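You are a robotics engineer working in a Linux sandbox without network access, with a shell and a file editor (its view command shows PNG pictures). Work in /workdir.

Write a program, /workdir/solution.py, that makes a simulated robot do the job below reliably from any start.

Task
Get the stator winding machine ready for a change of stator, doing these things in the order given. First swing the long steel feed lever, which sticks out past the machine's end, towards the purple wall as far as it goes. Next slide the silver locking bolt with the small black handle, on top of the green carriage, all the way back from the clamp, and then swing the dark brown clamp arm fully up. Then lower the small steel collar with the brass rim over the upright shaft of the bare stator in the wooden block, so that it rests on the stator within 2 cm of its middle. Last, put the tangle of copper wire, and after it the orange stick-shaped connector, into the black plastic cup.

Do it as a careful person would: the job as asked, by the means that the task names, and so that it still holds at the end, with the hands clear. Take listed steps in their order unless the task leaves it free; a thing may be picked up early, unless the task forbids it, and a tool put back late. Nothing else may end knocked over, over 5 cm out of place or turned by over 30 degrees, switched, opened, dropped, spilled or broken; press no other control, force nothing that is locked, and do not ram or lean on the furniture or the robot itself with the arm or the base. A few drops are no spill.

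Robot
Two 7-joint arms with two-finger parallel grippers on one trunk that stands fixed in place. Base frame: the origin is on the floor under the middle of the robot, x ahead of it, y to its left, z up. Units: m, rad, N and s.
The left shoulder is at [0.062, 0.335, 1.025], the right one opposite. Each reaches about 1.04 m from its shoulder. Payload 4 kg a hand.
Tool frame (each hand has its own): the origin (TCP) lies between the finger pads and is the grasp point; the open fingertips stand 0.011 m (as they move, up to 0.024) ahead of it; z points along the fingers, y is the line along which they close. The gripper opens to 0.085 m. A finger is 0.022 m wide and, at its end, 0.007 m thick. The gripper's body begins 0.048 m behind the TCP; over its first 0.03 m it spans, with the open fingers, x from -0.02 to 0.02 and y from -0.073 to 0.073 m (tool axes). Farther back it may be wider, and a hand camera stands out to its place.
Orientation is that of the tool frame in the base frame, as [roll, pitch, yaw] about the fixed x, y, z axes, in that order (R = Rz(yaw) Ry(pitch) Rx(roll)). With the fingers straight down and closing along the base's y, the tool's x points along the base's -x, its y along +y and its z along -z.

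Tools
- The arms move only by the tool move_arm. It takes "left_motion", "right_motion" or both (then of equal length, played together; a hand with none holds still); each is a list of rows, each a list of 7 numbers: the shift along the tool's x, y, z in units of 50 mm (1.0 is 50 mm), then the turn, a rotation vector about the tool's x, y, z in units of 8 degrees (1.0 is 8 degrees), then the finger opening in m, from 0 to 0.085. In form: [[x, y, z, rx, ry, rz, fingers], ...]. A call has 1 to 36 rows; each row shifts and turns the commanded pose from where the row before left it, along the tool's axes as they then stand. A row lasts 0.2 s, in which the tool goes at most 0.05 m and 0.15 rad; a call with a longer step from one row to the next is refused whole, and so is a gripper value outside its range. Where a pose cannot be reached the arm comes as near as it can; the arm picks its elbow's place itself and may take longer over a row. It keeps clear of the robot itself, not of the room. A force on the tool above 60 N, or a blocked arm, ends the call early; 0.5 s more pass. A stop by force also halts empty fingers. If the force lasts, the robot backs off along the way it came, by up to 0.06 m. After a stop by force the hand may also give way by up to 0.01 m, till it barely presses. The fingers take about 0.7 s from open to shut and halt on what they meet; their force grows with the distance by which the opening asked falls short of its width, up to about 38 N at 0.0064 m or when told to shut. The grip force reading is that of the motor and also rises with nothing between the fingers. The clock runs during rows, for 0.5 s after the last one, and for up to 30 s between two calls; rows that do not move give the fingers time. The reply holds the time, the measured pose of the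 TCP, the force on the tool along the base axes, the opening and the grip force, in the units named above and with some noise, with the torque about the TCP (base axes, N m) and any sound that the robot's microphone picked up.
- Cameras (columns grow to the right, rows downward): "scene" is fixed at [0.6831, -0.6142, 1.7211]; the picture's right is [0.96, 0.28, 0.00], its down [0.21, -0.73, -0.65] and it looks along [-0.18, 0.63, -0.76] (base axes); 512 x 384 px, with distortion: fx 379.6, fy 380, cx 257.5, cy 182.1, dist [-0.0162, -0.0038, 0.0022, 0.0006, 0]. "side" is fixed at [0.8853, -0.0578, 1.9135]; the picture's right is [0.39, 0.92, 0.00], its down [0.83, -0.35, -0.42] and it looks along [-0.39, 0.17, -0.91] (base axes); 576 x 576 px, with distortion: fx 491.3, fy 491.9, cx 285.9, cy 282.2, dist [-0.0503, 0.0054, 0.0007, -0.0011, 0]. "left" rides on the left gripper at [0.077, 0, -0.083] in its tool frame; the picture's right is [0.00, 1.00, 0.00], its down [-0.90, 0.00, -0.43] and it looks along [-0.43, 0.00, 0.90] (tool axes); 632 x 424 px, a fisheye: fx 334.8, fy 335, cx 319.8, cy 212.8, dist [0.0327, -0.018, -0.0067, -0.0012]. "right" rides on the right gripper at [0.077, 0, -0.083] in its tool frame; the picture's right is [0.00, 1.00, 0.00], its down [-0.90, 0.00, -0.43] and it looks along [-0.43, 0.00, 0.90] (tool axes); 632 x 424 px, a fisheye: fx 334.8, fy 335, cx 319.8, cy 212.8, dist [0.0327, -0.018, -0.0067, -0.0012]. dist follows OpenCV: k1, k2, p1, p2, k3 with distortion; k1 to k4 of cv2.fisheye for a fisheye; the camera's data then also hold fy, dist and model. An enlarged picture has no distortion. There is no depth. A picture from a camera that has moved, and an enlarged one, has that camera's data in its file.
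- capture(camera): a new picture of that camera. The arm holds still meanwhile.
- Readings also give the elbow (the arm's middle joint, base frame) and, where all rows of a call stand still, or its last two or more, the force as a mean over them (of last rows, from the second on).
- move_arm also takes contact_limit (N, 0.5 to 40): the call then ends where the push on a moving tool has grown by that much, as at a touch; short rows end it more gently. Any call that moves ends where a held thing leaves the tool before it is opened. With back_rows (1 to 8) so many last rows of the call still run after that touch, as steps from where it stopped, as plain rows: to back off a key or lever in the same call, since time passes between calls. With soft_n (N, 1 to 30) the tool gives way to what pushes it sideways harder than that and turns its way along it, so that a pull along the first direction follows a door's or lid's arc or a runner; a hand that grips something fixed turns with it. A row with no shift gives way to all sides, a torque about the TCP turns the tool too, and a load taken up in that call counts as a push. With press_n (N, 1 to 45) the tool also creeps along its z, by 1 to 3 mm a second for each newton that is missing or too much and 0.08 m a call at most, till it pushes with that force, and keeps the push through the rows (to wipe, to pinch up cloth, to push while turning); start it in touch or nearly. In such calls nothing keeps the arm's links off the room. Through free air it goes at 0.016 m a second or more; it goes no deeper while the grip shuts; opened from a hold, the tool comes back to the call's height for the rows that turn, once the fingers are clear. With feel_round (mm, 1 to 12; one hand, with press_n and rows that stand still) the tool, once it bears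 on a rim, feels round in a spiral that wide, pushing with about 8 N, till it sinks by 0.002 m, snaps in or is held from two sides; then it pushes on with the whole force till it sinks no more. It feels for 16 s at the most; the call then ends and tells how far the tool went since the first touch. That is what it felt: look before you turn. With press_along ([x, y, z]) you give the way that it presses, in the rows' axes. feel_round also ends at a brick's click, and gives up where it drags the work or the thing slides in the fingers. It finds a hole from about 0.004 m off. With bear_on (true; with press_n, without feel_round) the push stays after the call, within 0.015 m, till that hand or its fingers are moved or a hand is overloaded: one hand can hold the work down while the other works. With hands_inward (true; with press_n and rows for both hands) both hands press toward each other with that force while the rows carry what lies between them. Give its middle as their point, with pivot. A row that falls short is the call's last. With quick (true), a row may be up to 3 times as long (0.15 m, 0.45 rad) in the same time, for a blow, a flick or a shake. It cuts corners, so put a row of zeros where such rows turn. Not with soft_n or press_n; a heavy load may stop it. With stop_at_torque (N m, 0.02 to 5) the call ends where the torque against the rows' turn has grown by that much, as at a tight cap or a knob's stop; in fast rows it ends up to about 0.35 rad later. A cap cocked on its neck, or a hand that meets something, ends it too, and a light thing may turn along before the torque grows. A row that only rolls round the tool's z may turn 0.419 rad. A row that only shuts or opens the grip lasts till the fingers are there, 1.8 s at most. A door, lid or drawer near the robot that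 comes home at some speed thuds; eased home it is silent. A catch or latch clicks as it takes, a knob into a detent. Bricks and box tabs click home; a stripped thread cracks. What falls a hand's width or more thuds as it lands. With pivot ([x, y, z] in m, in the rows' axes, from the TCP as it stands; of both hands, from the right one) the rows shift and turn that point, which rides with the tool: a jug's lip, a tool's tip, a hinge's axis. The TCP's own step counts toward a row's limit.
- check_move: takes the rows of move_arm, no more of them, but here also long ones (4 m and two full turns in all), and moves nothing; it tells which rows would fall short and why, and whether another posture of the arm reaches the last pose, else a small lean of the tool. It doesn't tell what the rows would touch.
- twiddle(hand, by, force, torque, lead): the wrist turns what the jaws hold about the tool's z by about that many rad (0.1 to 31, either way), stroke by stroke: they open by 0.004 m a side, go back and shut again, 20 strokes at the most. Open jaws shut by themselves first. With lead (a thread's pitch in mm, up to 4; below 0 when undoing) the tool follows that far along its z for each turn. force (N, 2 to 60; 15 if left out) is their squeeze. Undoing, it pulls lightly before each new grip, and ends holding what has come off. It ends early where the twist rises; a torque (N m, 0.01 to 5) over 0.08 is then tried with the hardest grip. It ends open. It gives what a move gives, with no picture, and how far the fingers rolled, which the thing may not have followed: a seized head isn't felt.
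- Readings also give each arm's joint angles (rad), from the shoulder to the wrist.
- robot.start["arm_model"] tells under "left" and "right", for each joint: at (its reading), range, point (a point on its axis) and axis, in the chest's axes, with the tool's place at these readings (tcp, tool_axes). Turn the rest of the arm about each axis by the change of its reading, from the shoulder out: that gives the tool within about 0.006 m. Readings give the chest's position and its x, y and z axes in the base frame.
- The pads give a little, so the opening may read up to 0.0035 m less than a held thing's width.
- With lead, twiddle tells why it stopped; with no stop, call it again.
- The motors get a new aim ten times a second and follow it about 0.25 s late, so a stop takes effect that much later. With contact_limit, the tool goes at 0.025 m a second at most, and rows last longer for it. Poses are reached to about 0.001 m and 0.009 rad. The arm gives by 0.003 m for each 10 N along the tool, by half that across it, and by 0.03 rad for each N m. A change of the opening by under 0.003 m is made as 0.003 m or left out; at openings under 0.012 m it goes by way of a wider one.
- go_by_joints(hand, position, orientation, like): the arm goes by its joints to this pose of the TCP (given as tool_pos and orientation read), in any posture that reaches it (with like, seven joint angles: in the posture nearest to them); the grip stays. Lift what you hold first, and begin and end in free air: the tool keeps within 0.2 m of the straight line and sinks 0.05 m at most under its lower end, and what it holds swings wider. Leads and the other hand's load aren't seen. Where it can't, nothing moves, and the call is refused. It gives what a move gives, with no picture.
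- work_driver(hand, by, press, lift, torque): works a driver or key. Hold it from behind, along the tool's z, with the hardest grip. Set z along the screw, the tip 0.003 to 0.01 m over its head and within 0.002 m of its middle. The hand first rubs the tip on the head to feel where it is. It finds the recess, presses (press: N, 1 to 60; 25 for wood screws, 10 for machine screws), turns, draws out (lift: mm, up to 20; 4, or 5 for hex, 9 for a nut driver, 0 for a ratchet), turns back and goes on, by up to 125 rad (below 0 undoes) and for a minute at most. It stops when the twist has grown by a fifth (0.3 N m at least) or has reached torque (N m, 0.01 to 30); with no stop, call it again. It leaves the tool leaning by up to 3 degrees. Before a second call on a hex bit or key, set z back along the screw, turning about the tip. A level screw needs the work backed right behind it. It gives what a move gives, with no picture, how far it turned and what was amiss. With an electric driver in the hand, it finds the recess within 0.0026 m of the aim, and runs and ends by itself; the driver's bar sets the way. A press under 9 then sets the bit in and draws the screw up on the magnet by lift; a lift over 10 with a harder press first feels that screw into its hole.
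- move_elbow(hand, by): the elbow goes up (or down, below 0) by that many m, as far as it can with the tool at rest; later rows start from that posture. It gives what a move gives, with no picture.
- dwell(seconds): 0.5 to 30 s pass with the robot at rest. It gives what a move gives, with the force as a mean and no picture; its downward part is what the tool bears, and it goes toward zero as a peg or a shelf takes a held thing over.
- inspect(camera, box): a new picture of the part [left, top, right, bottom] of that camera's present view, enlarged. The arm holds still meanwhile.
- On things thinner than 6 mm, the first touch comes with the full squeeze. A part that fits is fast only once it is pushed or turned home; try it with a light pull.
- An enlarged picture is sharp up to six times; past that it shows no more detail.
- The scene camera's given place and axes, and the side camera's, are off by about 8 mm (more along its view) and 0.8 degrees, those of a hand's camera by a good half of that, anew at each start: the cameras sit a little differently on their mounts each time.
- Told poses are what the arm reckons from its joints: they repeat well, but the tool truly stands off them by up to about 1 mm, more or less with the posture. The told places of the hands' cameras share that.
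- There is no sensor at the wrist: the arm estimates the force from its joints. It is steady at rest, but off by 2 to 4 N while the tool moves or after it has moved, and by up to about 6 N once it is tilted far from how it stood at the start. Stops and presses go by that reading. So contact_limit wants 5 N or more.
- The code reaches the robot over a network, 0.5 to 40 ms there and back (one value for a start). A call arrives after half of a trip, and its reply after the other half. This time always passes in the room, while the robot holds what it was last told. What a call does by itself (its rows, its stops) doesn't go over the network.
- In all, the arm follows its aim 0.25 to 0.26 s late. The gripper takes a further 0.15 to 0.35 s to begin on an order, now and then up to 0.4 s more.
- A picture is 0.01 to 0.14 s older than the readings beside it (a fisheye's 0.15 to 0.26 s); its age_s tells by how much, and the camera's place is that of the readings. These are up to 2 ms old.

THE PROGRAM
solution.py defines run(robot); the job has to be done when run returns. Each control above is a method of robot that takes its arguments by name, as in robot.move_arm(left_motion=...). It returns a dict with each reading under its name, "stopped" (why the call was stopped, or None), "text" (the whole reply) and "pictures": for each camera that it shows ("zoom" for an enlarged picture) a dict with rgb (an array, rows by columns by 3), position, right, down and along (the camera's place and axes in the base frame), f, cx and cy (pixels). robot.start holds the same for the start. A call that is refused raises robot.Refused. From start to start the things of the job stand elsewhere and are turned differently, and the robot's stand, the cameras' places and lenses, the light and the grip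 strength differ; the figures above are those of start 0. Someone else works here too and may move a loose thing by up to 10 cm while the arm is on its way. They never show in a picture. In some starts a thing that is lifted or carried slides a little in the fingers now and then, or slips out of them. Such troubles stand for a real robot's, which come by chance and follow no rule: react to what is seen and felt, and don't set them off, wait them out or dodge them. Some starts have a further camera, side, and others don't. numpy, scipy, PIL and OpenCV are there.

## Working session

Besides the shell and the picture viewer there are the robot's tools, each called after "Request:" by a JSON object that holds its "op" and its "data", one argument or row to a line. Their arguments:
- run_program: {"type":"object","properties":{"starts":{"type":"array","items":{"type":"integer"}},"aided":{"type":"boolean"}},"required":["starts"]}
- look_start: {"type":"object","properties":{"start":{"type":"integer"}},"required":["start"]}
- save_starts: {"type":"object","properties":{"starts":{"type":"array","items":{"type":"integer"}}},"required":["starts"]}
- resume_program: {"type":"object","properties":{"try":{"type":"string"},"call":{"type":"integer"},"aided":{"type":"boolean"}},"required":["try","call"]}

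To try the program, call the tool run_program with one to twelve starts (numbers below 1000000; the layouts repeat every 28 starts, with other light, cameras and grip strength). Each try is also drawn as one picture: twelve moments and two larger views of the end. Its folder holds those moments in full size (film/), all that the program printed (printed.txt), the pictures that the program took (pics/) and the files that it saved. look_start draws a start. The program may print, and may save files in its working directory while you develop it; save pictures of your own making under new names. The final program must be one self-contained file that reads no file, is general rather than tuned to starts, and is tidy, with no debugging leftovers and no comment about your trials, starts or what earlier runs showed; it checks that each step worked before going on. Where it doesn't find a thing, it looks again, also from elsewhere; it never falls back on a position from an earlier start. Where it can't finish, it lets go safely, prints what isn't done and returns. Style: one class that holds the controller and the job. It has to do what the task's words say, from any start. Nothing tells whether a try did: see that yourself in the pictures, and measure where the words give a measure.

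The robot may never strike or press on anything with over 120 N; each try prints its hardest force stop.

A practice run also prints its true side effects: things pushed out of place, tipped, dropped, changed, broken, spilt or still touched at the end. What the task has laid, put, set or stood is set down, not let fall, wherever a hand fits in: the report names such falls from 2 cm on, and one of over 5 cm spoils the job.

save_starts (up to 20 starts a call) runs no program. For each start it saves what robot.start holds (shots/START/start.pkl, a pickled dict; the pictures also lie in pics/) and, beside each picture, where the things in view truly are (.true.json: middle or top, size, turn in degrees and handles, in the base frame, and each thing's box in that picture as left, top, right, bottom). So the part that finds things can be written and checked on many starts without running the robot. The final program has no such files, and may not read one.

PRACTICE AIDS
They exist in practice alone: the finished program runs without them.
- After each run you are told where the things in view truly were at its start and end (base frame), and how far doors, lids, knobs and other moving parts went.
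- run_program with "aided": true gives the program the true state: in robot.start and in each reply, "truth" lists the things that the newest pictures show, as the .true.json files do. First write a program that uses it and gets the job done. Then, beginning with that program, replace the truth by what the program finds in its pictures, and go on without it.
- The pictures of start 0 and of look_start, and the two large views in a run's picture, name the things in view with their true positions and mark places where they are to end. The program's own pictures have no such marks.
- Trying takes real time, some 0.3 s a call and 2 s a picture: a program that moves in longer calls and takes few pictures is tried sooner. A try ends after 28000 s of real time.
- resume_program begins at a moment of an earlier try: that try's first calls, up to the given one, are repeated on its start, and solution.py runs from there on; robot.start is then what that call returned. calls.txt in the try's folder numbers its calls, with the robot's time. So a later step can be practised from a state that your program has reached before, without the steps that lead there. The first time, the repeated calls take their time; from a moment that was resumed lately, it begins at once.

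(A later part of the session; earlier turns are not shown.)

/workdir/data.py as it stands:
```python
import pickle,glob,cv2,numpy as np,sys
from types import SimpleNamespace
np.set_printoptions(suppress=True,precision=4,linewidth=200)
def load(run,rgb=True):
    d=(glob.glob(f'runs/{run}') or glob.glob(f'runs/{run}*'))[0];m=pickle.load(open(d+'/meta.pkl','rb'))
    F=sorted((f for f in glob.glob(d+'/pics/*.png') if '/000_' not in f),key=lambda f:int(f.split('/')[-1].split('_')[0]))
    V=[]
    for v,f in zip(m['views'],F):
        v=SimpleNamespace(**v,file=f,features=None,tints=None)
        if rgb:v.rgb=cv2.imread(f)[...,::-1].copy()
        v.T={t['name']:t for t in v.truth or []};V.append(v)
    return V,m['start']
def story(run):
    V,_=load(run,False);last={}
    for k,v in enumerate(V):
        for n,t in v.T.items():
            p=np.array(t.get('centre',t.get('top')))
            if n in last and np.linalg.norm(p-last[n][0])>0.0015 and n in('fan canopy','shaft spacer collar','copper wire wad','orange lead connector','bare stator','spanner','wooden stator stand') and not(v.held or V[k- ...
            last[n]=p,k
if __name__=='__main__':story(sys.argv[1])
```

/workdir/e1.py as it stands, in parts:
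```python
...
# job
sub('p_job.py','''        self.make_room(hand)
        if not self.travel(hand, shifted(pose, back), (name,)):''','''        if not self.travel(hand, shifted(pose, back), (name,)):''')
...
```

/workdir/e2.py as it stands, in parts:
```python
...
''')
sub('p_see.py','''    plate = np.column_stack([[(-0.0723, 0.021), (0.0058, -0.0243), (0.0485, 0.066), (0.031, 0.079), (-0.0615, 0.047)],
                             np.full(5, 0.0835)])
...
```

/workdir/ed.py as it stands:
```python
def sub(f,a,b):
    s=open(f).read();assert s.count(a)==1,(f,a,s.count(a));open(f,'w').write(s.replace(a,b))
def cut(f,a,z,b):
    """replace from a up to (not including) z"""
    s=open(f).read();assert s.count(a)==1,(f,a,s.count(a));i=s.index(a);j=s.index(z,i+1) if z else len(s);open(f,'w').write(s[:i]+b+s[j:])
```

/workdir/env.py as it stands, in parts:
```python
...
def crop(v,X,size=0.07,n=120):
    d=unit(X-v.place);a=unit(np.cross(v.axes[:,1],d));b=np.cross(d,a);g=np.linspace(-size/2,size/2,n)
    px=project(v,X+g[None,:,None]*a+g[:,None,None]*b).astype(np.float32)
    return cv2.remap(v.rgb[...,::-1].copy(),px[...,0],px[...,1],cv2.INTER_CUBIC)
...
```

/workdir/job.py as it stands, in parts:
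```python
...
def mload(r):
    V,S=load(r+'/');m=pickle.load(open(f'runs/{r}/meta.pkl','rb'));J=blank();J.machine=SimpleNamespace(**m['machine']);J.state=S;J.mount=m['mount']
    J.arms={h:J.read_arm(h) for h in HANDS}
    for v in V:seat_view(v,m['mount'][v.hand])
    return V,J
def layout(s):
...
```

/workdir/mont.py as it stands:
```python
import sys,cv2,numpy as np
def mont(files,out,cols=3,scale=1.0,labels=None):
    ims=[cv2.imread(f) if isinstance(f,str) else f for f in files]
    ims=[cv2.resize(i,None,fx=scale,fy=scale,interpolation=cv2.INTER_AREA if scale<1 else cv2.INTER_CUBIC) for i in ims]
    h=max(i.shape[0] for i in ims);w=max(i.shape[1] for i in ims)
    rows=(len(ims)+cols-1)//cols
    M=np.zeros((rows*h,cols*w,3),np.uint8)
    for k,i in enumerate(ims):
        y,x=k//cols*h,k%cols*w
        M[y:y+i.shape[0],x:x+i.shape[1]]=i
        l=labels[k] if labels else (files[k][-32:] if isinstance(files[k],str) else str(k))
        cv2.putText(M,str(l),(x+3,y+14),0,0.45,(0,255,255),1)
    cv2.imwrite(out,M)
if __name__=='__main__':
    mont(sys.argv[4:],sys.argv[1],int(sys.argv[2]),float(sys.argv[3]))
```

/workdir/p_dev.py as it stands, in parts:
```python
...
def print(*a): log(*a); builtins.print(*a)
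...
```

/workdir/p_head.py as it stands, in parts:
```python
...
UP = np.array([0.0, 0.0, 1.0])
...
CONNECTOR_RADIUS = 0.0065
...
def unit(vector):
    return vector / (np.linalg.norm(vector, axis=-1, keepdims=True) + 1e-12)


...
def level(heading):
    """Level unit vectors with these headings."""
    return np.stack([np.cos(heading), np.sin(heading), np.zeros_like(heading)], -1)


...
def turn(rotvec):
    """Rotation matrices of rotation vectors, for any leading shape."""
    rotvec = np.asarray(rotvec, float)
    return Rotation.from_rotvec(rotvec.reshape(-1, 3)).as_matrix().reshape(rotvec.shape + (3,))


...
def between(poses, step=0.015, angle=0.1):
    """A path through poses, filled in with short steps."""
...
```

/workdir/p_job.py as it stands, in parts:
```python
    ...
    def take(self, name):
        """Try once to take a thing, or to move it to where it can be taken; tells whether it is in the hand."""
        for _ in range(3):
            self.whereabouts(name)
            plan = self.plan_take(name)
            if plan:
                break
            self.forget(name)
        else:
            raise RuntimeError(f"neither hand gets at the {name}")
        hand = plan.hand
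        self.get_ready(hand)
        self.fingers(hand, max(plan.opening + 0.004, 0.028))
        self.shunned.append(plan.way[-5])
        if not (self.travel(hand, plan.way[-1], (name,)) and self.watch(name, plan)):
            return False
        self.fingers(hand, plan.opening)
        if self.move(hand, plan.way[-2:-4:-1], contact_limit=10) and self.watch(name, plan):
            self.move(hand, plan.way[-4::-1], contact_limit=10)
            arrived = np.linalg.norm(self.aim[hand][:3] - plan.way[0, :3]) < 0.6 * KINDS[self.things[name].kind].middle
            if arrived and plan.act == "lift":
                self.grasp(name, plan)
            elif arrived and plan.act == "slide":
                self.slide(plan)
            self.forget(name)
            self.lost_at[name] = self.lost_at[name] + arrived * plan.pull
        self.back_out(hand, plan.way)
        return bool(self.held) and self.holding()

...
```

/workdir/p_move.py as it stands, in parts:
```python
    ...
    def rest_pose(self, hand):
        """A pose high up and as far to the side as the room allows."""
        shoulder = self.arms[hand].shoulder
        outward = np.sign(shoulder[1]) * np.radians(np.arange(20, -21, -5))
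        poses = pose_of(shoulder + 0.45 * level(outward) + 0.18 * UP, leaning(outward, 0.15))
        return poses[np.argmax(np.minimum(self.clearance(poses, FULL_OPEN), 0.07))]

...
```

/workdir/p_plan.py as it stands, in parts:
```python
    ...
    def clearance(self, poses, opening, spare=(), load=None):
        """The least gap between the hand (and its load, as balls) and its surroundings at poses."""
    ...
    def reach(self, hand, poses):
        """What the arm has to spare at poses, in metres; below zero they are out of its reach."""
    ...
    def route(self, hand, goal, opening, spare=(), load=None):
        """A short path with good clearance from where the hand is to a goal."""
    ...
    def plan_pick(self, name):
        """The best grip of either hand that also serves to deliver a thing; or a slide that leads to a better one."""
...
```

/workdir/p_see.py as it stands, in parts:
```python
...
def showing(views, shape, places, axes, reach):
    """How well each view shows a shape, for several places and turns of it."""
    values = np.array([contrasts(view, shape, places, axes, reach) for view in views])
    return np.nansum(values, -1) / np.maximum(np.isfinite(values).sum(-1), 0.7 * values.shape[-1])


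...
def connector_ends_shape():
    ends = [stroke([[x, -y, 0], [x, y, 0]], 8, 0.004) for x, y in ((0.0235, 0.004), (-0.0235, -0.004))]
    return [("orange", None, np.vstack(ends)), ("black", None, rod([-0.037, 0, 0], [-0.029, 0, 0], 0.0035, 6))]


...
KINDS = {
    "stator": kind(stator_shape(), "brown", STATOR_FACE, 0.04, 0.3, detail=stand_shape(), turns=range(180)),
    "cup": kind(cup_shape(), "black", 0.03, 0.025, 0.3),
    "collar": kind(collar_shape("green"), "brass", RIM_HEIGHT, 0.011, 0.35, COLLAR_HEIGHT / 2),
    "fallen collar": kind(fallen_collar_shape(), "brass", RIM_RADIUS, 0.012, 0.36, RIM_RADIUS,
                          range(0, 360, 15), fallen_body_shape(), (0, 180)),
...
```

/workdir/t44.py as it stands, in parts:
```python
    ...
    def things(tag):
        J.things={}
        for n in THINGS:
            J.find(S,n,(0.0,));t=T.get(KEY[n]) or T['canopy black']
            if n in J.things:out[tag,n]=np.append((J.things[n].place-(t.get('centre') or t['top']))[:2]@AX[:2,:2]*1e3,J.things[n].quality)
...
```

Request:
{"op": "resume_program", "data": {
  "try": "027_start17",
  "call": 166,
  "aided": true
}}

```text
start 17: the program ran to its end; ended at 1011 s after 242 calls; force stops 0; side effects: none; picture: runs/058_start17/film.png
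truly, at the start (base frame, m): feed lever middle [0.565, -0.213, 0.932], turned to 56.0 degrees (shut 0.0, open 56.0); clamp locking bolt middle [0.841, 0.124, 1.04], slid to 0.055 (shut 0.0, open 0.055); shaft clamp middle [0.879, 0.173, 1.025], turned to -0.0 degrees (shut 0.0, open 115.0); shaft spacer collar middle [0.684, 0.048, 0.865], turned -45.0 degrees; bare stator middle [0.532, -0.048, 0.981], turned -45.0 degrees; copper wire wad middle [0.673, 0.164, 0.855], turned -45.0 degrees; canopy black top [0.62, 0.076, 0.854], turned -45.0 degrees; orange lead connector middle [0.573, -0.202, 0.856], turned -45.0 degrees; wooden stator stand middle [0.532, -0.048, 0.9], turned 45.0 degrees; fan canopy middle [0.62, 0.076, 0.87], turned -45.0 degrees
truly, at the end (base frame, m): feed lever middle [0.638, -0.299, 0.932], turned to 0.2 degrees (shut 0.0, open 56.0); clamp locking bolt middle [0.753, 0.036, 1.04], slid to -0.0 (shut 0.0, open 0.055); shaft clamp middle [0.793, 0.087, 1.045], turned to 115.0 degrees (shut 0.0, open 115.0); shaft spacer collar middle [0.532, -0.048, 0.993], turned -63.0 degrees; bare stator middle [0.532, -0.048, 0.981], turned -45.0 degrees; copper wire wad middle [0.617, 0.077, 0.859], turned -54.0 degrees; canopy black top [0.62, 0.076, 0.854], turned -45.0 degrees; orange lead connector middle [0.628, -0.156, 0.856], turned -53.0 degrees
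truly, parts that move: feed lever turns from 0 (shut) to 56 (open) degrees: 56 at the start, -0 to 56 on the way, 0.2 at the end; clamp locking bolt slides from 0 (shut) to 55 (open) mm: 55 at the start, 0 to 55 on the way, -0 at the end; shaft clamp turns from 0 (shut) to 115 (open) degrees: -0 at the start, -0 to 115 on the way, 115 at the end; stator slide slides from 0 (shut) to 70 (open) mm: -0 at the start, -0 to 0.3 on the way, 0.2 at the end
origin [ 0.6825 -0.187   0.85  ]
Traceback (most recent call last):
  File "solution.py", line 1788, in run
    job.first_seen['connector'] = job.lost_at['connector'] = job.to_base([-0.08, 0.06, 0.0065]); job.put_in_cup('connector')
                                                                                                 ~~~~~~~~~~~~~~^^^^^^^^^^^^^
  File "solution.py", line 1660, in put_in_cup
    raise RuntimeError(f"the {name} doesn't get into the cup")
RuntimeError: the connector doesn't get into the cup
```

```bash
cd /workdir; grep -v 'snap' runs/058_start17/log.txt | grep '^\*\|contact\|stopped\|push' | cut -c1-210 | head -90
```

```text
* find connector True <c[ 0.6506 -0.1395  0.8565] h42 q0.67> TRUE [0.647, -0.142, 0.856] yaw-45.0 tilt90 err[3.6 2.5 0.5] 
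* find connector True <c[ 0.6506 -0.1395  0.8565] h42 q0.68> TRUE [0.647, -0.142, 0.856] yaw-45.0 tilt90 err[3.6 2.5 0.5] 
* plan_take connector None   
* find connector True <c[ 0.649  -0.1385  0.8565] h46 q0.94> TRUE [0.647, -0.142, 0.856] yaw-45.0 tilt90 err[2.  3.5 0.5] 
* find connector True <c[ 0.6492 -0.1386  0.8565] h47 q0.96> TRUE [0.647, -0.142, 0.856] yaw-45.0 tilt90 err[2.2 3.4 0.5] 
* plan_take connector <right [0.646, -0.119, 0.877, 0.045, -0.051, 0.708] o0.025 gap-0.1 c43.3 push [-0.0198 -0.021   0.    ]>   
* watch connector True   
* watch connector True   
* take connector False   
* find connector False  TRUE [0.626, -0.161, 0.856] yaw-49.0 tilt90 
* find connector False  TRUE [0.626, -0.161, 0.856] yaw-49.0 tilt90 
* find connector True <c[ 0.6334 -0.1511  0.8565] h43 q0.73> TRUE [0.626, -0.161, 0.856] yaw-49.0 tilt90 err[7.4 9.9 0.5] 
* find connector True <c[ 0.6339 -0.1512  0.8565] h42 q1.07> TRUE [0.626, -0.161, 0.856] yaw-49.0 tilt90 err[7.9 9.8 0.5] 
* plan_take connector <left [0.61, -0.171, 0.867, 1.209, 0.651, 0.494] o0.025 gap-0.5 c34.9 lift [0. 0. 0.]>   
* watch connector True   
* watch connector True   
* take connector False   
* find connector False  TRUE [0.626, -0.158, 0.856] yaw-53.0 tilt90 
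* find connector False  TRUE [0.626, -0.158, 0.856] yaw-53.0 tilt90 
* find connector False  TRUE [0.626, -0.158, 0.856] yaw-53.0 tilt90 
* find connector False  TRUE [0.626, -0.158, 0.856] yaw-53.0 tilt90 
* find connector True <c[ 0.6297 -0.1547  0.8565] h37 q0.69> TRUE [0.626, -0.158, 0.856] yaw-53.0 tilt90 err[3.7 3.3 0.5] 
* find connector True <c[ 0.6374 -0.1491  0.8565] h42 q0.63> TRUE [0.626, -0.158, 0.856] yaw-53.0 tilt90 err[11.4  8.9  0.5] 
* plan_take connector <right [0.651, -0.114, 0.878, -0.0, -0.158, 0.295] o0.042 gap-0.2 c38.3 push [-0.0116 -0.0103  0.    ]>   
* watch connector True   
* watch connector True   
  [142] t693 r n5 [0.6675, -0.1021, 0.8937] F[0.1, 0.2, 1.1] o0.0428 g1.2 q[0.2, 1.1, -0.7, 0.7, 0.7, 1.6, -0.4] stopped in row 2 (right hand): the force on the tool changed by as much as   
* take connector False   
* find connector False  TRUE [0.626, -0.158, 0.856] yaw-53.0 tilt90 
* find connector False  TRUE [0.626, -0.158, 0.856] yaw-53.0 tilt90 
* find connector True <c[ 0.6318 -0.1507  0.8565] h37 q0.77> TRUE [0.626, -0.158, 0.856] yaw-53.0 tilt90 err[5.8 7.3 0.5] 
* find connector True <c[ 0.6323 -0.1504  0.8565] h37 q1.15> TRUE [0.626, -0.158, 0.856] yaw-53.0 tilt90 err[6.3 7.6 0.5] 
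* plan_take connector <left [0.599, -0.174, 0.872, 0.997, 0.599, 0.541] o0.023 gap2.2 c32.4 slide [-0.05   -0.0194  0.    ]>   
* take connector False   
* plan_take connector <left [0.598, -0.175, 0.873, 1.039, 0.613, 0.533] o0.026 gap2.0 c38.0 slide [-0.0465 -0.0198  0.    ]>   
* take connector False   
* plan_take connector <right [0.623, -0.129, 0.9, 0.92, 0.696, -0.578] o0.077 gap-0.2 c45.5 push [-0.0154  0.0203  0.    ]>   
* watch connector True   
  [187] t846 r n2 [0.6115, -0.18, 0.9329] F[-3.5, -0.1, -0.1] o0.0785 g0.8 q[-0.3, 0.7, -0.3, 2.3, -2.4, 0.8, 1.9] stopped in row 2 (right hand): the force on the tool changed by as much as   
* take connector False   
* plan_take connector <right [0.606, -0.176, 0.879, 0.725, 0.921, -0.667] o0.000 gap-0.7 c39.1 slide [-0.0169  0.0168  0.    ]>   
* watch connector True   
* watch connector True   
  [198] t896 r n2 [0.6026, -0.182, 0.8769] F[-0.7, 1.6, -6.2] o0.0 g21.7 q[-0.4, 0.9, -0.2, 2.1, -1.9, 0.9, 1.4] stopped in row 2 (right hand): the force on the tool changed by as much as   
* take connector False   
* find connector False  TRUE [0.628, -0.156, 0.856] yaw-53.0 tilt90 
* find connector False  TRUE [0.628, -0.156, 0.856] yaw-53.0 tilt90 
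* find connector True <c[ 0.6307 -0.1506  0.8565] h42 q0.81> TRUE [0.628, -0.156, 0.856] yaw-53.0 tilt90 err[2.7 5.4 0.5] 
* find connector True <c[ 0.636  -0.1469  0.8565] h37 q1.13> TRUE [0.628, -0.156, 0.856] yaw-53.0 tilt90 err[8.  9.1 0.5] 
* plan_take connector <right [0.633, -0.143, 0.898, 0.847, 0.771, -0.591] o0.071 gap-0.7 c112.3 push [ 0.0135 -0.0177  0.    ]>   
* watch connector True   
  [240] t1006 r n2 [0.5805, -0.1547, 0.9268] F[-1.6, 1.4, -1.3] o0.0721 g1.5 q[-0.8, 1.1, -1.2, 2.3, -0.2, -0.6, -0.0] stopped in row 2 (right hand): the force on the tool changed by as much as   
* take connector False   
```

```bash
cd /workdir; sed -n 28,125p runs/058_start17/log.txt | cut -c1-170 | grep -v "n3 " | head -80; cat > t60.py <<'E'
from job import *
import sys
np.set_printoptions(suppress=True,precision=3,linewidth=200)
V,J=mload('058_start17')
X=np.array([0.626+0.0032,-0.160+0.0032,0.8565]);A=turn(np.radians(40)*UP)
ims=[]
for k in range(16,48):
    im=crop(V[k],X,0.14,200).copy();cv2.putText(im,str(k),(3,15),0,0.5,(255,255,0),1);ims.append(im)
while len(ims)%8:ims.append(ims[0]*0)
cv2.imwrite('v/m.png',np.vstack([np.hstack(ims[i:i+8]) for i in range(0,len(ims),8)]))
E
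python3 t60.py
```

```text
  [31] t444 r n15 [0.6677, -0.0911, 0.9595] F[-2.6, 0.1, -0.5] o0.0292 g0.1 q[0.4, 0.9, -0.2, 0.7, 0.2, 1.5, 0.2]   
  [33] snap 9 right ['watch:connector', 'take:connector', 'put_in_cup:connector']
* watch connector True   
  [35] t449 r n2 [0.6688, -0.0932, 0.9075] F[0.9, -0.5, 0.8] o0.0252 g0.0 q[0.3, 0.9, -0.2, 0.8, 0.2, 1.4, 0.2]   
  [37] snap 10 right ['watch:connector', 'take:connector', 'put_in_cup:connector']
* watch connector True   
  [38] t453 r n5 [0.6464, -0.1188, 0.8763] F[-0.1, 1.5, 1.0] o0.0252 g0.1 q[0.3, 0.9, -0.2, 1.1, 0.2, 1.2, 0.2]   
  [39] t456 r n10 [0.6657, -0.0906, 0.9618] F[-0.8, -0.1, 0.2] o0.0252 g0.0 q[0.4, 0.9, -0.2, 0.7, 0.2, 1.5, 0.2]   
* take connector False   
  [40] t459 r n15 [0.4799, -0.488, 1.2048] F[-1.5, 0.2, -0.2] o0.0252 g0.0 q[-0.3, 0.2, 0.1, 1.1, -0.0, 1.7, 0.0]   
  [41] t465 l n26 [0.5506, -0.1883, 0.9955] F[-2.2, 0.8, 1.2] o0.032 g0.1 q[1.1, 1.0, 0.3, 0.6, 0.3, 1.4, -1.3]   
  [43] snap 11 left ['look', 'whereabouts:connector', 'put_in_cup:connector']
  [44] t470 l n18 [0.6282, 0.0079, 1.0126] F[-2.8, 0.4, 0.4] o0.032 g0.0 q[-0.2, 0.8, -0.7, 1.3, -0.4, 0.9, 0.6]   
  [46] snap 12 left ['look', 'whereabouts:connector', 'put_in_cup:connector']
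  [47] t474 l n12 [0.5247, -0.1494, 1.0616] F[-2.2, 1.5, 1.7] o0.032 g0.2 q[0.9, 0.6, -0.1, 1.1, 0.5, 1.1, -0.1]   
  [49] snap 13 left ['look', 'whereabouts:connector', 'put_in_cup:connector']
  [50] t480 l n18 [0.6121, -0.0553, 1.0598] F[-3.2, 1.1, -0.4] o0.032 g0.1 q[0.1, 0.8, -0.7, 0.9, 0.1, 1.2, 1.8]   
  [52] snap 14 left ['look', 'whereabouts:connector', 'put_in_cup:connector']
* find connector False  TRUE [0.626, -0.161, 0.856] yaw-49.0 tilt90 
* find connector False  TRUE [0.626, -0.161, 0.856] yaw-49.0 tilt90 
  [53] t491 l n28 [0.4839, 0.4884, 1.2071] F[-2.3, 0.1, 0.8] o0.032 g0.1 q[-0.4, 0.2, -0.0, 1.1, 0.0, 1.7, 0.0]   
  [54] t496 r n24 [0.4641, -0.1311, 1.0123] F[-1.9, -0.7, -1.4] o0.0252 g0.0 q[1.2, 0.2, 0.3, 2.2, 1.2, 0.8, -3.0]   
  [56] snap 15 right ['look', 'whereabouts:connector', 'put_in_cup:connector']
  [57] t502 r n20 [0.558, -0.2046, 0.9939] F[1.8, 1.2, -2.1] o0.0252 g0.1 q[-0.4, 0.3, -0.6, 1.9, 0.0, 0.5, 0.4]   
  [59] snap 16 right ['look', 'whereabouts:connector', 'put_in_cup:connector']
  [60] t506 r n12 [0.6303, -0.1934, 1.015] F[-0.4, -0.4, 0.4] o0.0252 g0.0 q[-0.2, 0.8, -0.7, 1.0, 0.3, 1.5, 1.2]   
  [62] snap 17 right ['look', 'whereabouts:connector', 'put_in_cup:connector']
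  [63] t511 r n18 [0.5564, -0.2977, 0.8827] F[0.9, 5.5, -1.8] o0.0252 g0.0 q[-1.3, 1.6, -1.3, 1.9, -0.1, 0.5, 1.9]   
  [65] snap 18 right ['look', 'whereabouts:connector', 'put_in_cup:connector']
* find connector True <c[ 0.6334 -0.1511  0.8565] h43 q0.73> TRUE [0.626, -0.161, 0.856] yaw-49.0 tilt90 err[7.4 9.9 0.5] 
  [66] t514 r n1 [0.5621, -0.2898, 0.8774] F[-0.1, 4.2, -1.7] o0.0252 g0.0 q[-1.3, 1.6, -1.3, 1.9, -0.1, 0.5, 1.9]   
  [68] snap 19 right ['look', 'whereabouts:connector', 'put_in_cup:connector']
  [69] t519 r n16 [0.5464, -0.2376, 0.9538] F[0.8, 1.7, -1.4] o0.0252 g0.1 q[-1.0, 0.7, -1.1, 2.1, -0.8, 0.2, 0.9]   
  [71] snap 20 right ['look', 'whereabouts:connector', 'put_in_cup:connector']
  [72] t523 r n14 [0.6287, -0.1837, 1.0095] F[-0.4, 0.4, -1.9] o0.0252 g0.1 q[-0.0, 0.7, -0.4, 1.0, 0.1, 1.4, 0.4]   
  [74] snap 21 right ['look', 'whereabouts:connector', 'put_in_cup:connector']
* find connector True <c[ 0.6339 -0.1512  0.8565] h42 q1.07> TRUE [0.626, -0.161, 0.856] yaw-49.0 tilt90 err[7.9 9.8 0.5] 
* plan_take connector <left [0.61, -0.171, 0.867, 1.209, 0.651, 0.494] o0.025 gap-0.5 c34.9 lift [0. 0. 0.]>   
  [75] t537 r n12 [0.4796, -0.4891, 1.2048] F[0.5, 0.3, -0.8] o0.0252 g0.1 q[-0.4, 0.2, -0.1, 1.1, 0.0, 1.7, 0.0]   
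  [77] t545 l n28 [0.5293, -0.173, 0.878] F[-0.4, -2.1, 4.2] o0.0292 g0.1 q[1.2, 1.4, -0.1, 0.8, 1.4, 1.7, -2.2]   
  [79] snap 22 left ['watch:connector', 'take:connector', 'put_in_cup:connector']
* watch connector True   
  [81] t550 l n2 [0.5842, -0.1838, 0.8685] F[-2.8, -0.1, 4.7] o0.0252 g0.0 q[1.2, 1.5, -0.1, 0.5, 1.4, 1.6, -2.0]   
  [83] snap 23 left ['watch:connector', 'take:connector', 'put_in_cup:connector']
* watch connector True   
  [84] t552 l n2 [0.605, -0.1746, 0.8681] F[-11.5, 0.9, 6.7] o0.0248 g0.2 q[1.1, 1.5, -0.1, 0.5, 1.4, 1.6, -2.0]   
  [85] t554 l n7 [0.5356, -0.17, 0.8783] F[0.1, -1.6, 3.5] o0.0252 g0.1 q[1.2, 1.4, -0.1, 0.8, 1.4, 1.7, -2.2]   
* take connector False   
  [86] t559 l n17 [0.5587, -0.1835, 0.9957] F[-1.3, 1.9, 3.4] o0.0252 g0.0 q[0.9, 1.0, -0.5, 0.5, 0.9, 1.6, -2.3]   
  [88] snap 24 left ['look', 'whereabouts:connector', 'put_in_cup:connector']
  [89] t564 l n18 [0.5538, -0.1746, 0.9946] F[-1.9, 2.5, 0.9] o0.0252 g0.0 q[0.9, 1.0, -0.6, 0.6, 1.0, 1.6, -0.7]   
  [91] snap 25 left ['look', 'whereabouts:connector', 'put_in_cup:connector']
  [92] t569 l n14 [0.6309, 0.0163, 1.0117] F[-4.0, 0.2, -0.4] o0.0252 g0.1 q[-0.4, 1.1, -1.4, 1.3, 0.5, 0.9, 0.0]   
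  [94] snap 26 left ['look', 'whereabouts:connector', 'put_in_cup:connector']
  [95] t574 l n18 [0.6157, -0.0478, 1.0607] F[-2.0, 2.5, 0.7] o0.0252 g0.1 q[-0.0, 1.1, -1.6, 0.9, 0.9, 1.4, 1.4]   
  [97] snap 27 left ['look', 'whereabouts:connector', 'put_in_cup:connector']
* find connector False  TRUE [0.626, -0.158, 0.856] yaw-53.0 tilt90 
* find connector False  TRUE [0.626, -0.158, 0.856] yaw-53.0 tilt90 
  [98] t585 l n28 [0.4842, 0.4891, 1.2064] F[-0.5, 0.5, 1.3] o0.0252 g0.1 q[-1.0, 0.4, -1.2, 1.0, 0.5, 1.8, -0.3]   
  [99] t588 r n11 [0.5631, -0.1966, 0.9936] F[-1.2, 0.4, -1.0] o0.0252 g0.1 q[-0.2, 0.3, -0.4, 1.9, -0.1, 0.5, 0.5]   
  [101] snap 28 right ['look', 'whereabouts:connector', 'put_in_cup:connector']
  [102] t590 r n5 [0.533, -0.12, 1.0596] F[0.8, 0.3, -1.3] o0.0252 g0.0 q[0.5, 0.3, -0.2, 1.7, 0.6, 1.0, -0.3]   
  [104] snap 29 right ['look', 'whereabouts:connector', 'put_in_cup:connector']
  [105] t594 r n9 [0.5672, -0.1996, 0.9963] F[1.0, 0.7, -2.1] o0.0252 g0.0 q[-0.3, 0.3, -0.6, 1.8, -0.0, 0.5, 1.3]   
  [107] snap 30 right ['look', 'whereabouts:connector', 'put_in_cup:connector']
  [108] t598 r n14 [0.5611, -0.2904, 0.8814] F[-0.7, 2.7, -2.0] o0.0252 g0.1 q[-1.3, 1.6, -1.2, 1.9, -0.2, 0.5, 2.0]   
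  [110] snap 31 right ['look', 'whereabouts:connector', 'put_in_cup:connector']
* find connector False  TRUE [0.626, -0.158, 0.856] yaw-53.0 tilt90 
* find connector False  TRUE [0.626, -0.158, 0.856] yaw-53.0 tilt90 
  [111] t610 r n22 [0.4802, -0.4871, 1.2063] F[-0.1, -0.9, 0.0] o0.0252 g0.2 q[-0.8, 0.3, -0.7, 1.1, 0.2, 1.7, -0.2]   
  [112] t615 l n21 [0.5339, -0.1229, 1.0593] F[-0.5, 0.6, 1.3] o0.0252 g0.1 q[0.5, 0.7, -0.8, 1.2, 1.0, 1.2, -2.1]   
  [114] snap 32 left ['look', 'whereabouts:connector', 'put_in_cup:connector']
  [115] t620 l n18 [0.6341, -0.0443, 1.0596] F[-1.2, 1.4, 1.3] o0.0252 g0.0 q[0.0, 1.0, -1.3, 0.8, 0.7, 1.4, -0.2]   
  [117] snap 33 left ['look', 'whereabouts:connector', 'put_in_cup:connector']
  [118] t624 l n9 [0.6257, -0.0511, 1.0624] F[-1.8, 1.9, 0.3] o0.0252 g0.1 q[0.0, 1.1, -1.5, 0.8, 0.8, 1.4, 0.6]   
  [120] snap 34 left ['look', 'whereabouts:connector', 'put_in_cup:connector']
  [121] t628 l n13 [0.6703, 0.0434, 0.9683] F[-1.8, 0.0, 1.1] o0.0252 g0.1 q[-0.3, 1.6, -1.8, 0.9, 0.7, 1.3, 1.2]   
  [123] snap 35 left ['look', 'whereabouts:connector', 'put_in_cup:connector']
* find connector True <c[ 0.6297 -0.1547  0.8565] h37 q0.69> TRUE [0.626, -0.158, 0.856] yaw-53.0 tilt90 err[3.7 3.3 0.5] 
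  [124] t636 l n27 [0.5516, -0.177, 0.9912] F[-2.3, 2.4, 1.0] o0.0252 g0.1 q[0.8, 1.1, -0.8, 0.6, 1.2, 1.6, -0.7]   
```

View /workdir/v/m.png

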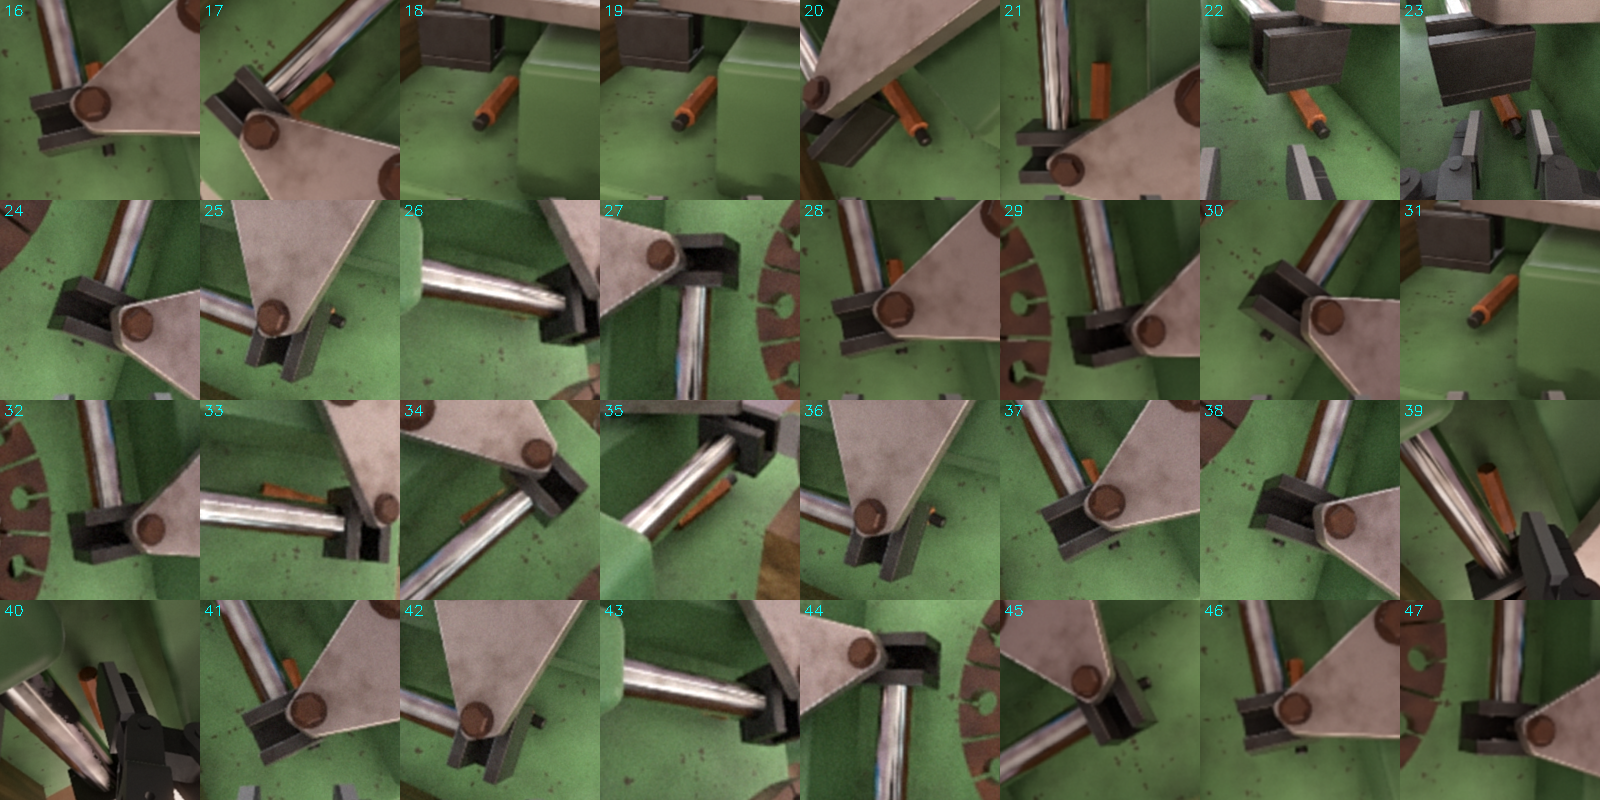

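```bash
cd /workdir; grep -n -A8 "o0.023 gap2.2" runs/058_start17/log.txt | cut -c1-200; cat > t63.py <<'E'
from job import *
np.set_printoptions(suppress=True,precision=2,linewidth=220)
V,J=mload('058_start17')
K=KINDS['connector']
for sn,T,th in [(range(15,22),(0.626,-0.161),41),(range(32,39),(0.626,-0.158),37),(range(45,52),(0.626,-0.158),37)]:
    th=np.radians(th);T=np.array([*T,0.8565])+0.0045*level(th)
    sh=np.arange(-0.006,0.0161,0.002);P=T+np.outer(sh,level(th));A=np.tile(turn(th*UP),(len(sh),1,1))
    for d in (K.detail[:1],K.detail[1:]):
        S=showing([V[k] for k in sn],d,P,A,2);print(sh*1e3)
        for k,s in zip(sn,S):
            if abs(s).max()>0.15:print(k,s,'elev %.0f'%np.degrees(np.arcsin(unit(V[k].place-T)[2])))
E
python3 t63.py
```

```text
158:* plan_take connector <left [0.599, -0.174, 0.872, 0.997, 0.599, 0.541] o0.023 gap2.2 c32.4 slide [-0.05   -0.0194  0.    ]>   
159-  [179] t773 r n12 [0.4803, -0.4874, 1.2038] F[-0.2, -0.5, -2.0] o0.0425 g0.1 q[-0.5, 0.2, -0.2, 1.1, 0.1, 1.7, -0.0]   
160-  [180] t774 l n3 [0.4822, 0.4875, 1.2041] F[-3.1, 1.5, 0.5] o0.0279 g0.2 q[-1.1, 0.5, -1.5, 1.1, 0.6, 1.8, -0.5]   
161-* take connector False   
162-* plan_take connector <left [0.598, -0.175, 0.873, 1.039, 0.613, 0.533] o0.026 gap2.0 c38.0 slide [-0.0465 -0.0198  0.    ]>   
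163-  [181] t805 l n3 [0.4822, 0.4875, 1.2041] F[-3.3, 1.6, 0.5] o0.0313 g0.1 q[-1.1, 0.5, -1.5, 1.1, 0.6, 1.8, -0.5]   
164-* take connector False   
165-* plan_take connector <right [0.623, -0.129, 0.9, 0.92, 0.696, -0.578] o0.077 gap-0.2 c45.5 push [-0.0154  0.0203  0.    ]>   
166-  [182] t838 r n3 [0.4804, -0.4873, 1.2037] F[0.4, -0.9, -1.6] o0.0813 g0.1 q[-0.5, 0.2, -0.2, 1.1, 0.1, 1.7, -0.0]   
[-6. -4. -2.  0.  2.  4.  6.  8. 10. 12. 14. 16.]
15 [ 0.    0.02  0.2   0.31  0.07  0.1   0.07  0.02  0.01 -0.27 -0.45 -0.12] elev 50
16 [-0.21 -0.19  0.04  0.38  0.2   0.    0.   -0.   -0.    0.    0.01  0.  ] elev 76
17 [-0.   -0.03  0.06  0.42  0.05 -0.05 -0.01 -0.   -0.    0.    0.    0.02] elev 84
18 [ 0.01 -0.02  0.03  0.07  0.06  0.17  0.34  0.41  0.26  0.05 -0.    0.03] elev 27
19 [-0.01 -0.    0.05  0.05  0.02  0.14  0.33  0.34  0.18  0.02 -0.    0.04] elev 27
20 [ 0.    0.    0.12  0.35  0.06 -0.07  0.06  0.03  0.07  0.02  0.01  0.02] elev 51
21 [ 0.02 -0.01  0.31  0.17  0.   -0.   -0.   -0.   -0.    0.01  0.4   0.16] elev 77
[-6. -4. -2.  0.  2.  4.  6.  8. 10. 12. 14. 16.]
15 [ 0.1   0.16  0.21  0.2   0.14  0.07  0.02  0.    0.   -0.   -0.   -0.  ] elev 50
16 [ 0.11  0.19  0.22  0.2   0.11  0.03 -0.   -0.01 -0.01 -0.   -0.    0.  ] elev 76
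19 [ 0.09  0.12  0.16  0.21  0.27  0.25  0.2   0.1   0.01  0.   -0.   -0.  ] elev 27
20 [ 0.09  0.17  0.26  0.27  0.22  0.13  0.05  0.   -0.   -0.   -0.   -0.  ] elev 51
[-6. -4. -2.  0.  2.  4.  6.  8. 10. 12. 14. 16.]
33 [ 0.   -0.    0.31  0.16  0.    0.    0.    0.    0.    0.01  0.01  0.02] elev 66
35 [0.01 0.05 0.13 0.26 0.24 0.13 0.08 0.06 0.07 0.08 0.06 0.06] elev 42
37 [-0.03 -0.03 -0.04 -0.    0.35  0.08  0.    0.    0.01  0.02  0.01  0.02] elev 76
[-6. -4. -2.  0.  2.  4.  6.  8. 10. 12. 14. 16.]
33 [0.18 0.14 0.13 0.12 0.14 0.14 0.11 0.07 0.05 0.04 0.03 0.02] elev 66
36 [ 0.01  0.05  0.13  0.19  0.26  0.2   0.13  0.04  0.01  0.   -0.   -0.  ] elev 68
37 [ 0.01  0.03  0.05  0.03  0.02  0.    0.02 -0.03 -0.07 -0.13 -0.16 -0.11] elev 76
[-6. -4. -2.  0.  2.  4.  6.  8. 10. 12. 14. 16.]
46 [ 0.02 -0.04  0.02  0.44  0.18  0.    0.    0.01  0.01  0.01  0.02  0.02] elev 78
48 [-0.03 -0.03 -0.03  0.08  0.34  0.48  0.37  0.1   0.01  0.03  0.01 -0.01] elev 43
49 [0.02 0.09 0.14 0.11 0.08 0.15 0.31 0.28 0.14 0.08 0.08 0.09] elev 27
50 [-0.    0.    0.07  0.36  0.09 -0.03  0.08 -0.03 -0.02  0.05  0.05  0.02] elev 50
51 [-0.    0.01  0.04  0.42  0.01  0.    0.    0.01  0.11  0.42  0.01 -0.02] elev 77
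[-6. -4. -2.  0.  2.  4.  6.  8. 10. 12. 14. 16.]
45 [ 0.08  0.14  0.15  0.13  0.07  0.01 -0.   -0.   -0.01 -0.01 -0.01  0.01] elev 69
47 [-0.   -0.   -0.02 -0.03 -0.05 -0.1  -0.1  -0.18 -0.16 -0.13 -0.11  0.01] elev 68
48 [ 0.11  0.2   0.29  0.37  0.38  0.32  0.22  0.13  0.02 -0.   -0.   -0.  ] elev 43
50 [ 0.07  0.15  0.25  0.33  0.29  0.2   0.1   0.   -0.   -0.   -0.   -0.  ] elev 50
```

```bash
cd /workdir; cat > /tmp/e.py <<'E'
from ed import *
sub('p_see.py',"8, 0.004) for x, y in ((0.0235, 0.004), (-0.0235, -0.004))]","8, CONNECTOR_RADIUS) for x, y in ((0.023, 0.004), (-0.023, -0.004))]")
sub('p_job.py','''            arrived = np.linalg.norm(self.aim[hand][:3] - plan.way[0, :3]) < 0.6 * KINDS[self.things[name].kind].middle
''','''            miss = self.aim[hand][:3] - plan.way[0, :3]
            arrived = np.linalg.norm(miss) < 0.009 and miss[2] < 0.6 * KINDS[self.things[name].kind].middle
''')
E
PYTHONPATH=. python3 /tmp/e.py; sed -i 's/if r<.027. or not/if r<"027" or r[:3]=="056" or not/' t62.py
cat > t64.py <<'E'
from job import *
np.set_printoptions(suppress=True,precision=3,linewidth=220)
J=layout(17);name='connector';J.things.pop('collar');J.things.pop('wire')
J.things[name]=SimpleNamespace(kind=name,place=np.array([0.6323,-0.1504,0.8565]),heading=np.radians(37))
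p=J.plan_pick(name);print(p.hand,p.act,p.way,p.cost)
J.aim['left']=J.rest_pose('left');h=p.hand
print(J.route(h,p.way[-1],0.028,(name,)),J.reach(h,p.way),J.clearance(p.way,0.028,(name,)))
for hh in (0.13,0.22,0.32):
    top=p.way[-1].copy();top[2]=0.85+hh
    path=between([J.aim[h],top,p.way[-1]]);print(hh,'reach',J.reach(h,path)[::2]*1e3);print('gap',J.clearance(path,0.028,(name,))[::2]*1e3)
E
export OMP_NUM_THREADS=1; (python3 t62.py find > /tmp/a.txt &) ; python3 t64.py;python3 t62.py watch > /tmp/b.txt; sleep 30; cat /tmp/a.txt /tmp/b.txt
```

```text
left slide [[ 0.598 -0.175  0.872  1.032  0.626  0.545]
 [ 0.585 -0.182  0.873  1.032  0.626  0.545]
 [ 0.573 -0.19   0.874  1.032  0.626  0.545]
 [ 0.573 -0.19   0.899  1.032  0.626  0.545]
 [ 0.573 -0.19   0.929  1.032  0.626  0.545]] 0.03463487091464902
None [0.006 0.004 0.002 0.003 0.003] [0.    0.007 0.012 0.002 0.006]
0.13 reach [ 51.277  37.518  19.833   5.974  -3.87   -9.501 -10.772  -7.635  -0.177  11.375  26.652  33.027  33.461  34.284  30.426  26.742  23.468  20.561  17.984  15.7    13.675  11.882  10.293   8.886   7.642   0.78    2.176]
gap [233.444 242.873 234.868 228.8   226.225 227.264 231.885 239.907 251.039 227.143 200.677 172.792 142.763 113.191  84.502  56.201  29.368   6.491 -10.116   3.817 -12.311   8.388  11.347   8.588  28.599  16.641   6.097]
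0.22 reach [ 51.277  37.495  19.733   5.824  -3.998  -9.516 -10.598  -7.234   0.442  12.148  27.482  37.315  36.754  32.215  28.18   24.607  21.451  18.666  16.21   14.044  12.135  10.453   8.971  -1.453 -10.936  -6.068  -2.258
   0.477   2.124]
gap [233.444 243.719 234.221 228.272 226.145 227.952 233.62  242.913 255.476 241.183 213.12  185.172 158.15  131.678 106.44   83.289  64.466  48.333  38.817  28.3    30.258  48.854  70.486  89.893  82.3    61.638  44.727
  19.593   6.492]
0.32 reach [ 51.277  38.048  20.684   7.086  -2.476  -7.783  -8.718  -5.299   2.309  13.807  28.798  40.569  35.519  31.025  27.046  23.535  20.443  17.722  15.33   13.226  11.378   4.254 -17.928 -40.957 -32.008 -24.023 -17.034
 -11.068  -6.15   -2.302   0.459   2.121]
gap [233.444 243.478 233.886 228.015 226.146 228.384 234.633 244.624 257.964 259.851 234.762 210.484 187.863 167.531 149.295 130.938 116.922 108.621 106.322 103.496 106.963 117.182 133.027 152.875 136.128 123.545 107.092
  82.856  61.978  45.089  19.77    6.519]
136
031_start48 [0, 1, 2, 3] [51.5 37.7] [-2.6  0.  -4.1  0. ]
031_start48 [0, 1, 2, 3, 4, 5, 6] [51.5 37.7] [-2.4  0.  -3.9  0. ]
031_start48 [7, 8, 9, 10] [51.5 37.7] [-5.4  0.  -3.9  0. ]
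031_start48 [7, 8, 9, 10, 11, 12, 13] [51.5 37.7] [-5.4  0.  -3.9  0. ]
031_start48 [14, 15, 16, 17] [51.5 37.7] [-4.3  0.  -2.8  0. ]
031_start48 [14, 15, 16, 17, 18, 19, 20] [51.5 37.7] [-4.5  0.  -3.   0. ]
036_start17 [99, 100, 101, 102] [15.5 61.6] [-0.1  0.  -4.6  0. ]
037_start70 [31, 32, 33, 34] [-90.2  53.3] [-9.2  1.  -7.7  1. ]
037_start70 [31, 32, 33, 34, 35, 36, 37] [-90.2  53.3] [-10.3   1.   -8.8   1. ]
047_start48 [7, 8, 9, 10] [ 1.2 91.6] [-4.3  1.  -1.3  1. ]
047_start48 [8, 9, 10, 11] [ 1.2 91.6] [-4.3  1.  -1.3  1. ]
047_start48 [9, 10, 11, 14, 15, 16, 17] [-18.6  95.5] [16.1  1.  19.1  1. ]
047_start48 [43, 44, 45, 46] [-18.6  95.5] [-2.3  0.  -3.8  0. ]
047_start48 [57, 58, 59, 60] [-18.6  95.5] [-4.  0. -4.  0.]
047_start48 [58, 59, 60, 61] [-18.6  95.5] [-6.3  1.  -1.8  1. ]
052_start93 [0, 1, 2, 3] [-20.2  41.7] [-17.7   0.    4.7   0. ]
052_start93 [0, 1, 2, 3, 4, 5, 6] [-20.2  41.7] [-14.2   1.    3.8   0. ]
052_start93 [17, 18, 19, 20] [-18.1  41.2] [1.7 0.  4.7 0. ]
052_start93 [29, 30, 31, 32] [-21.7  43.6] [8.1 0.  3.6 0. ]
052_start93 [35, 36, 37, 38] [-20.3  46.7] [-8.7  0.   0.3  0. ]
052_start93 [38, 39, 40, 41] [-20.3  46.7] [-10.6   0.    2.9   0. ]
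052_start93 [44, 45, 46, 47] [-20.3  48.2] [-18.2   1.    4.3   0. ]
052_start93 [47, 48, 49, 50] [-20.3  48.2] [-4.8  1.   4.2  0. ]
055_start93 [0, 1, 2, 3, 4, 5, 6] [-20.2  41.7] [2.5 0.  4.  0. ]
058_start17 [18, 19, 20, 21] [-16.9  58.1] [4.8 0.  1.8 0. ]
058_start17 [32, 33, 34, 35] [-14.8  59.9] [-1.  0. -4.  0.]
058_start17 [32, 33, 34, 35, 36, 37, 38] [-14.8  59.9] [-0.9  0.  -3.9  0. ]
058_start17 [45, 46, 47, 48] [-14.8  59.9] [ 4.6  0.  -1.4  0. ]
058_start17 [48, 49, 50, 51] [-14.8  59.9] [5.1 0.  2.1 0. ]
136 [22.1  1.8 20.9  2.3] [21  0 11  0]
110
027_start20 [45] [-84.9  64.6] [2.1 0.  3.6 0. ]
027_start20 [46] [-84.9  64.6] [1.4 0.  4.4 0. ]
027_start24 [64] [-83.5  69.8] [2.1 0.  3.6 0. ]
031_start48 [22] [51.5 37.7] [3.8 0.  2.3 0. ]
033_start48 [19] [ 0.5 90.5] [ -6.    0.  -10.5   0. ]
037_start70 [38] [-90.2  53.3] [-10.1   1.   -8.6   1. ]
037_start70 [39] [-90.2  53.3] [-8.1  1.  -9.6  1. ]
037_start74 [29] [-82.   67.4] [2.2 0.  3.7 0. ]
037_start74 [30] [-82.   67.4] [2.9 0.  4.4 0. ]
045_start87 [29] [-81.3  67.3] [-2.1  0.  -3.6  0. ]
045_start87 [30] [-81.3  67.3] [-2.3  0.  -3.8  0. ]
052_start93 [51] [-20.3  48.2] [7.1 0.  1.1 0. ]
110 [12.8  0.3 16.8  0.3] [4 0 5 0]
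```

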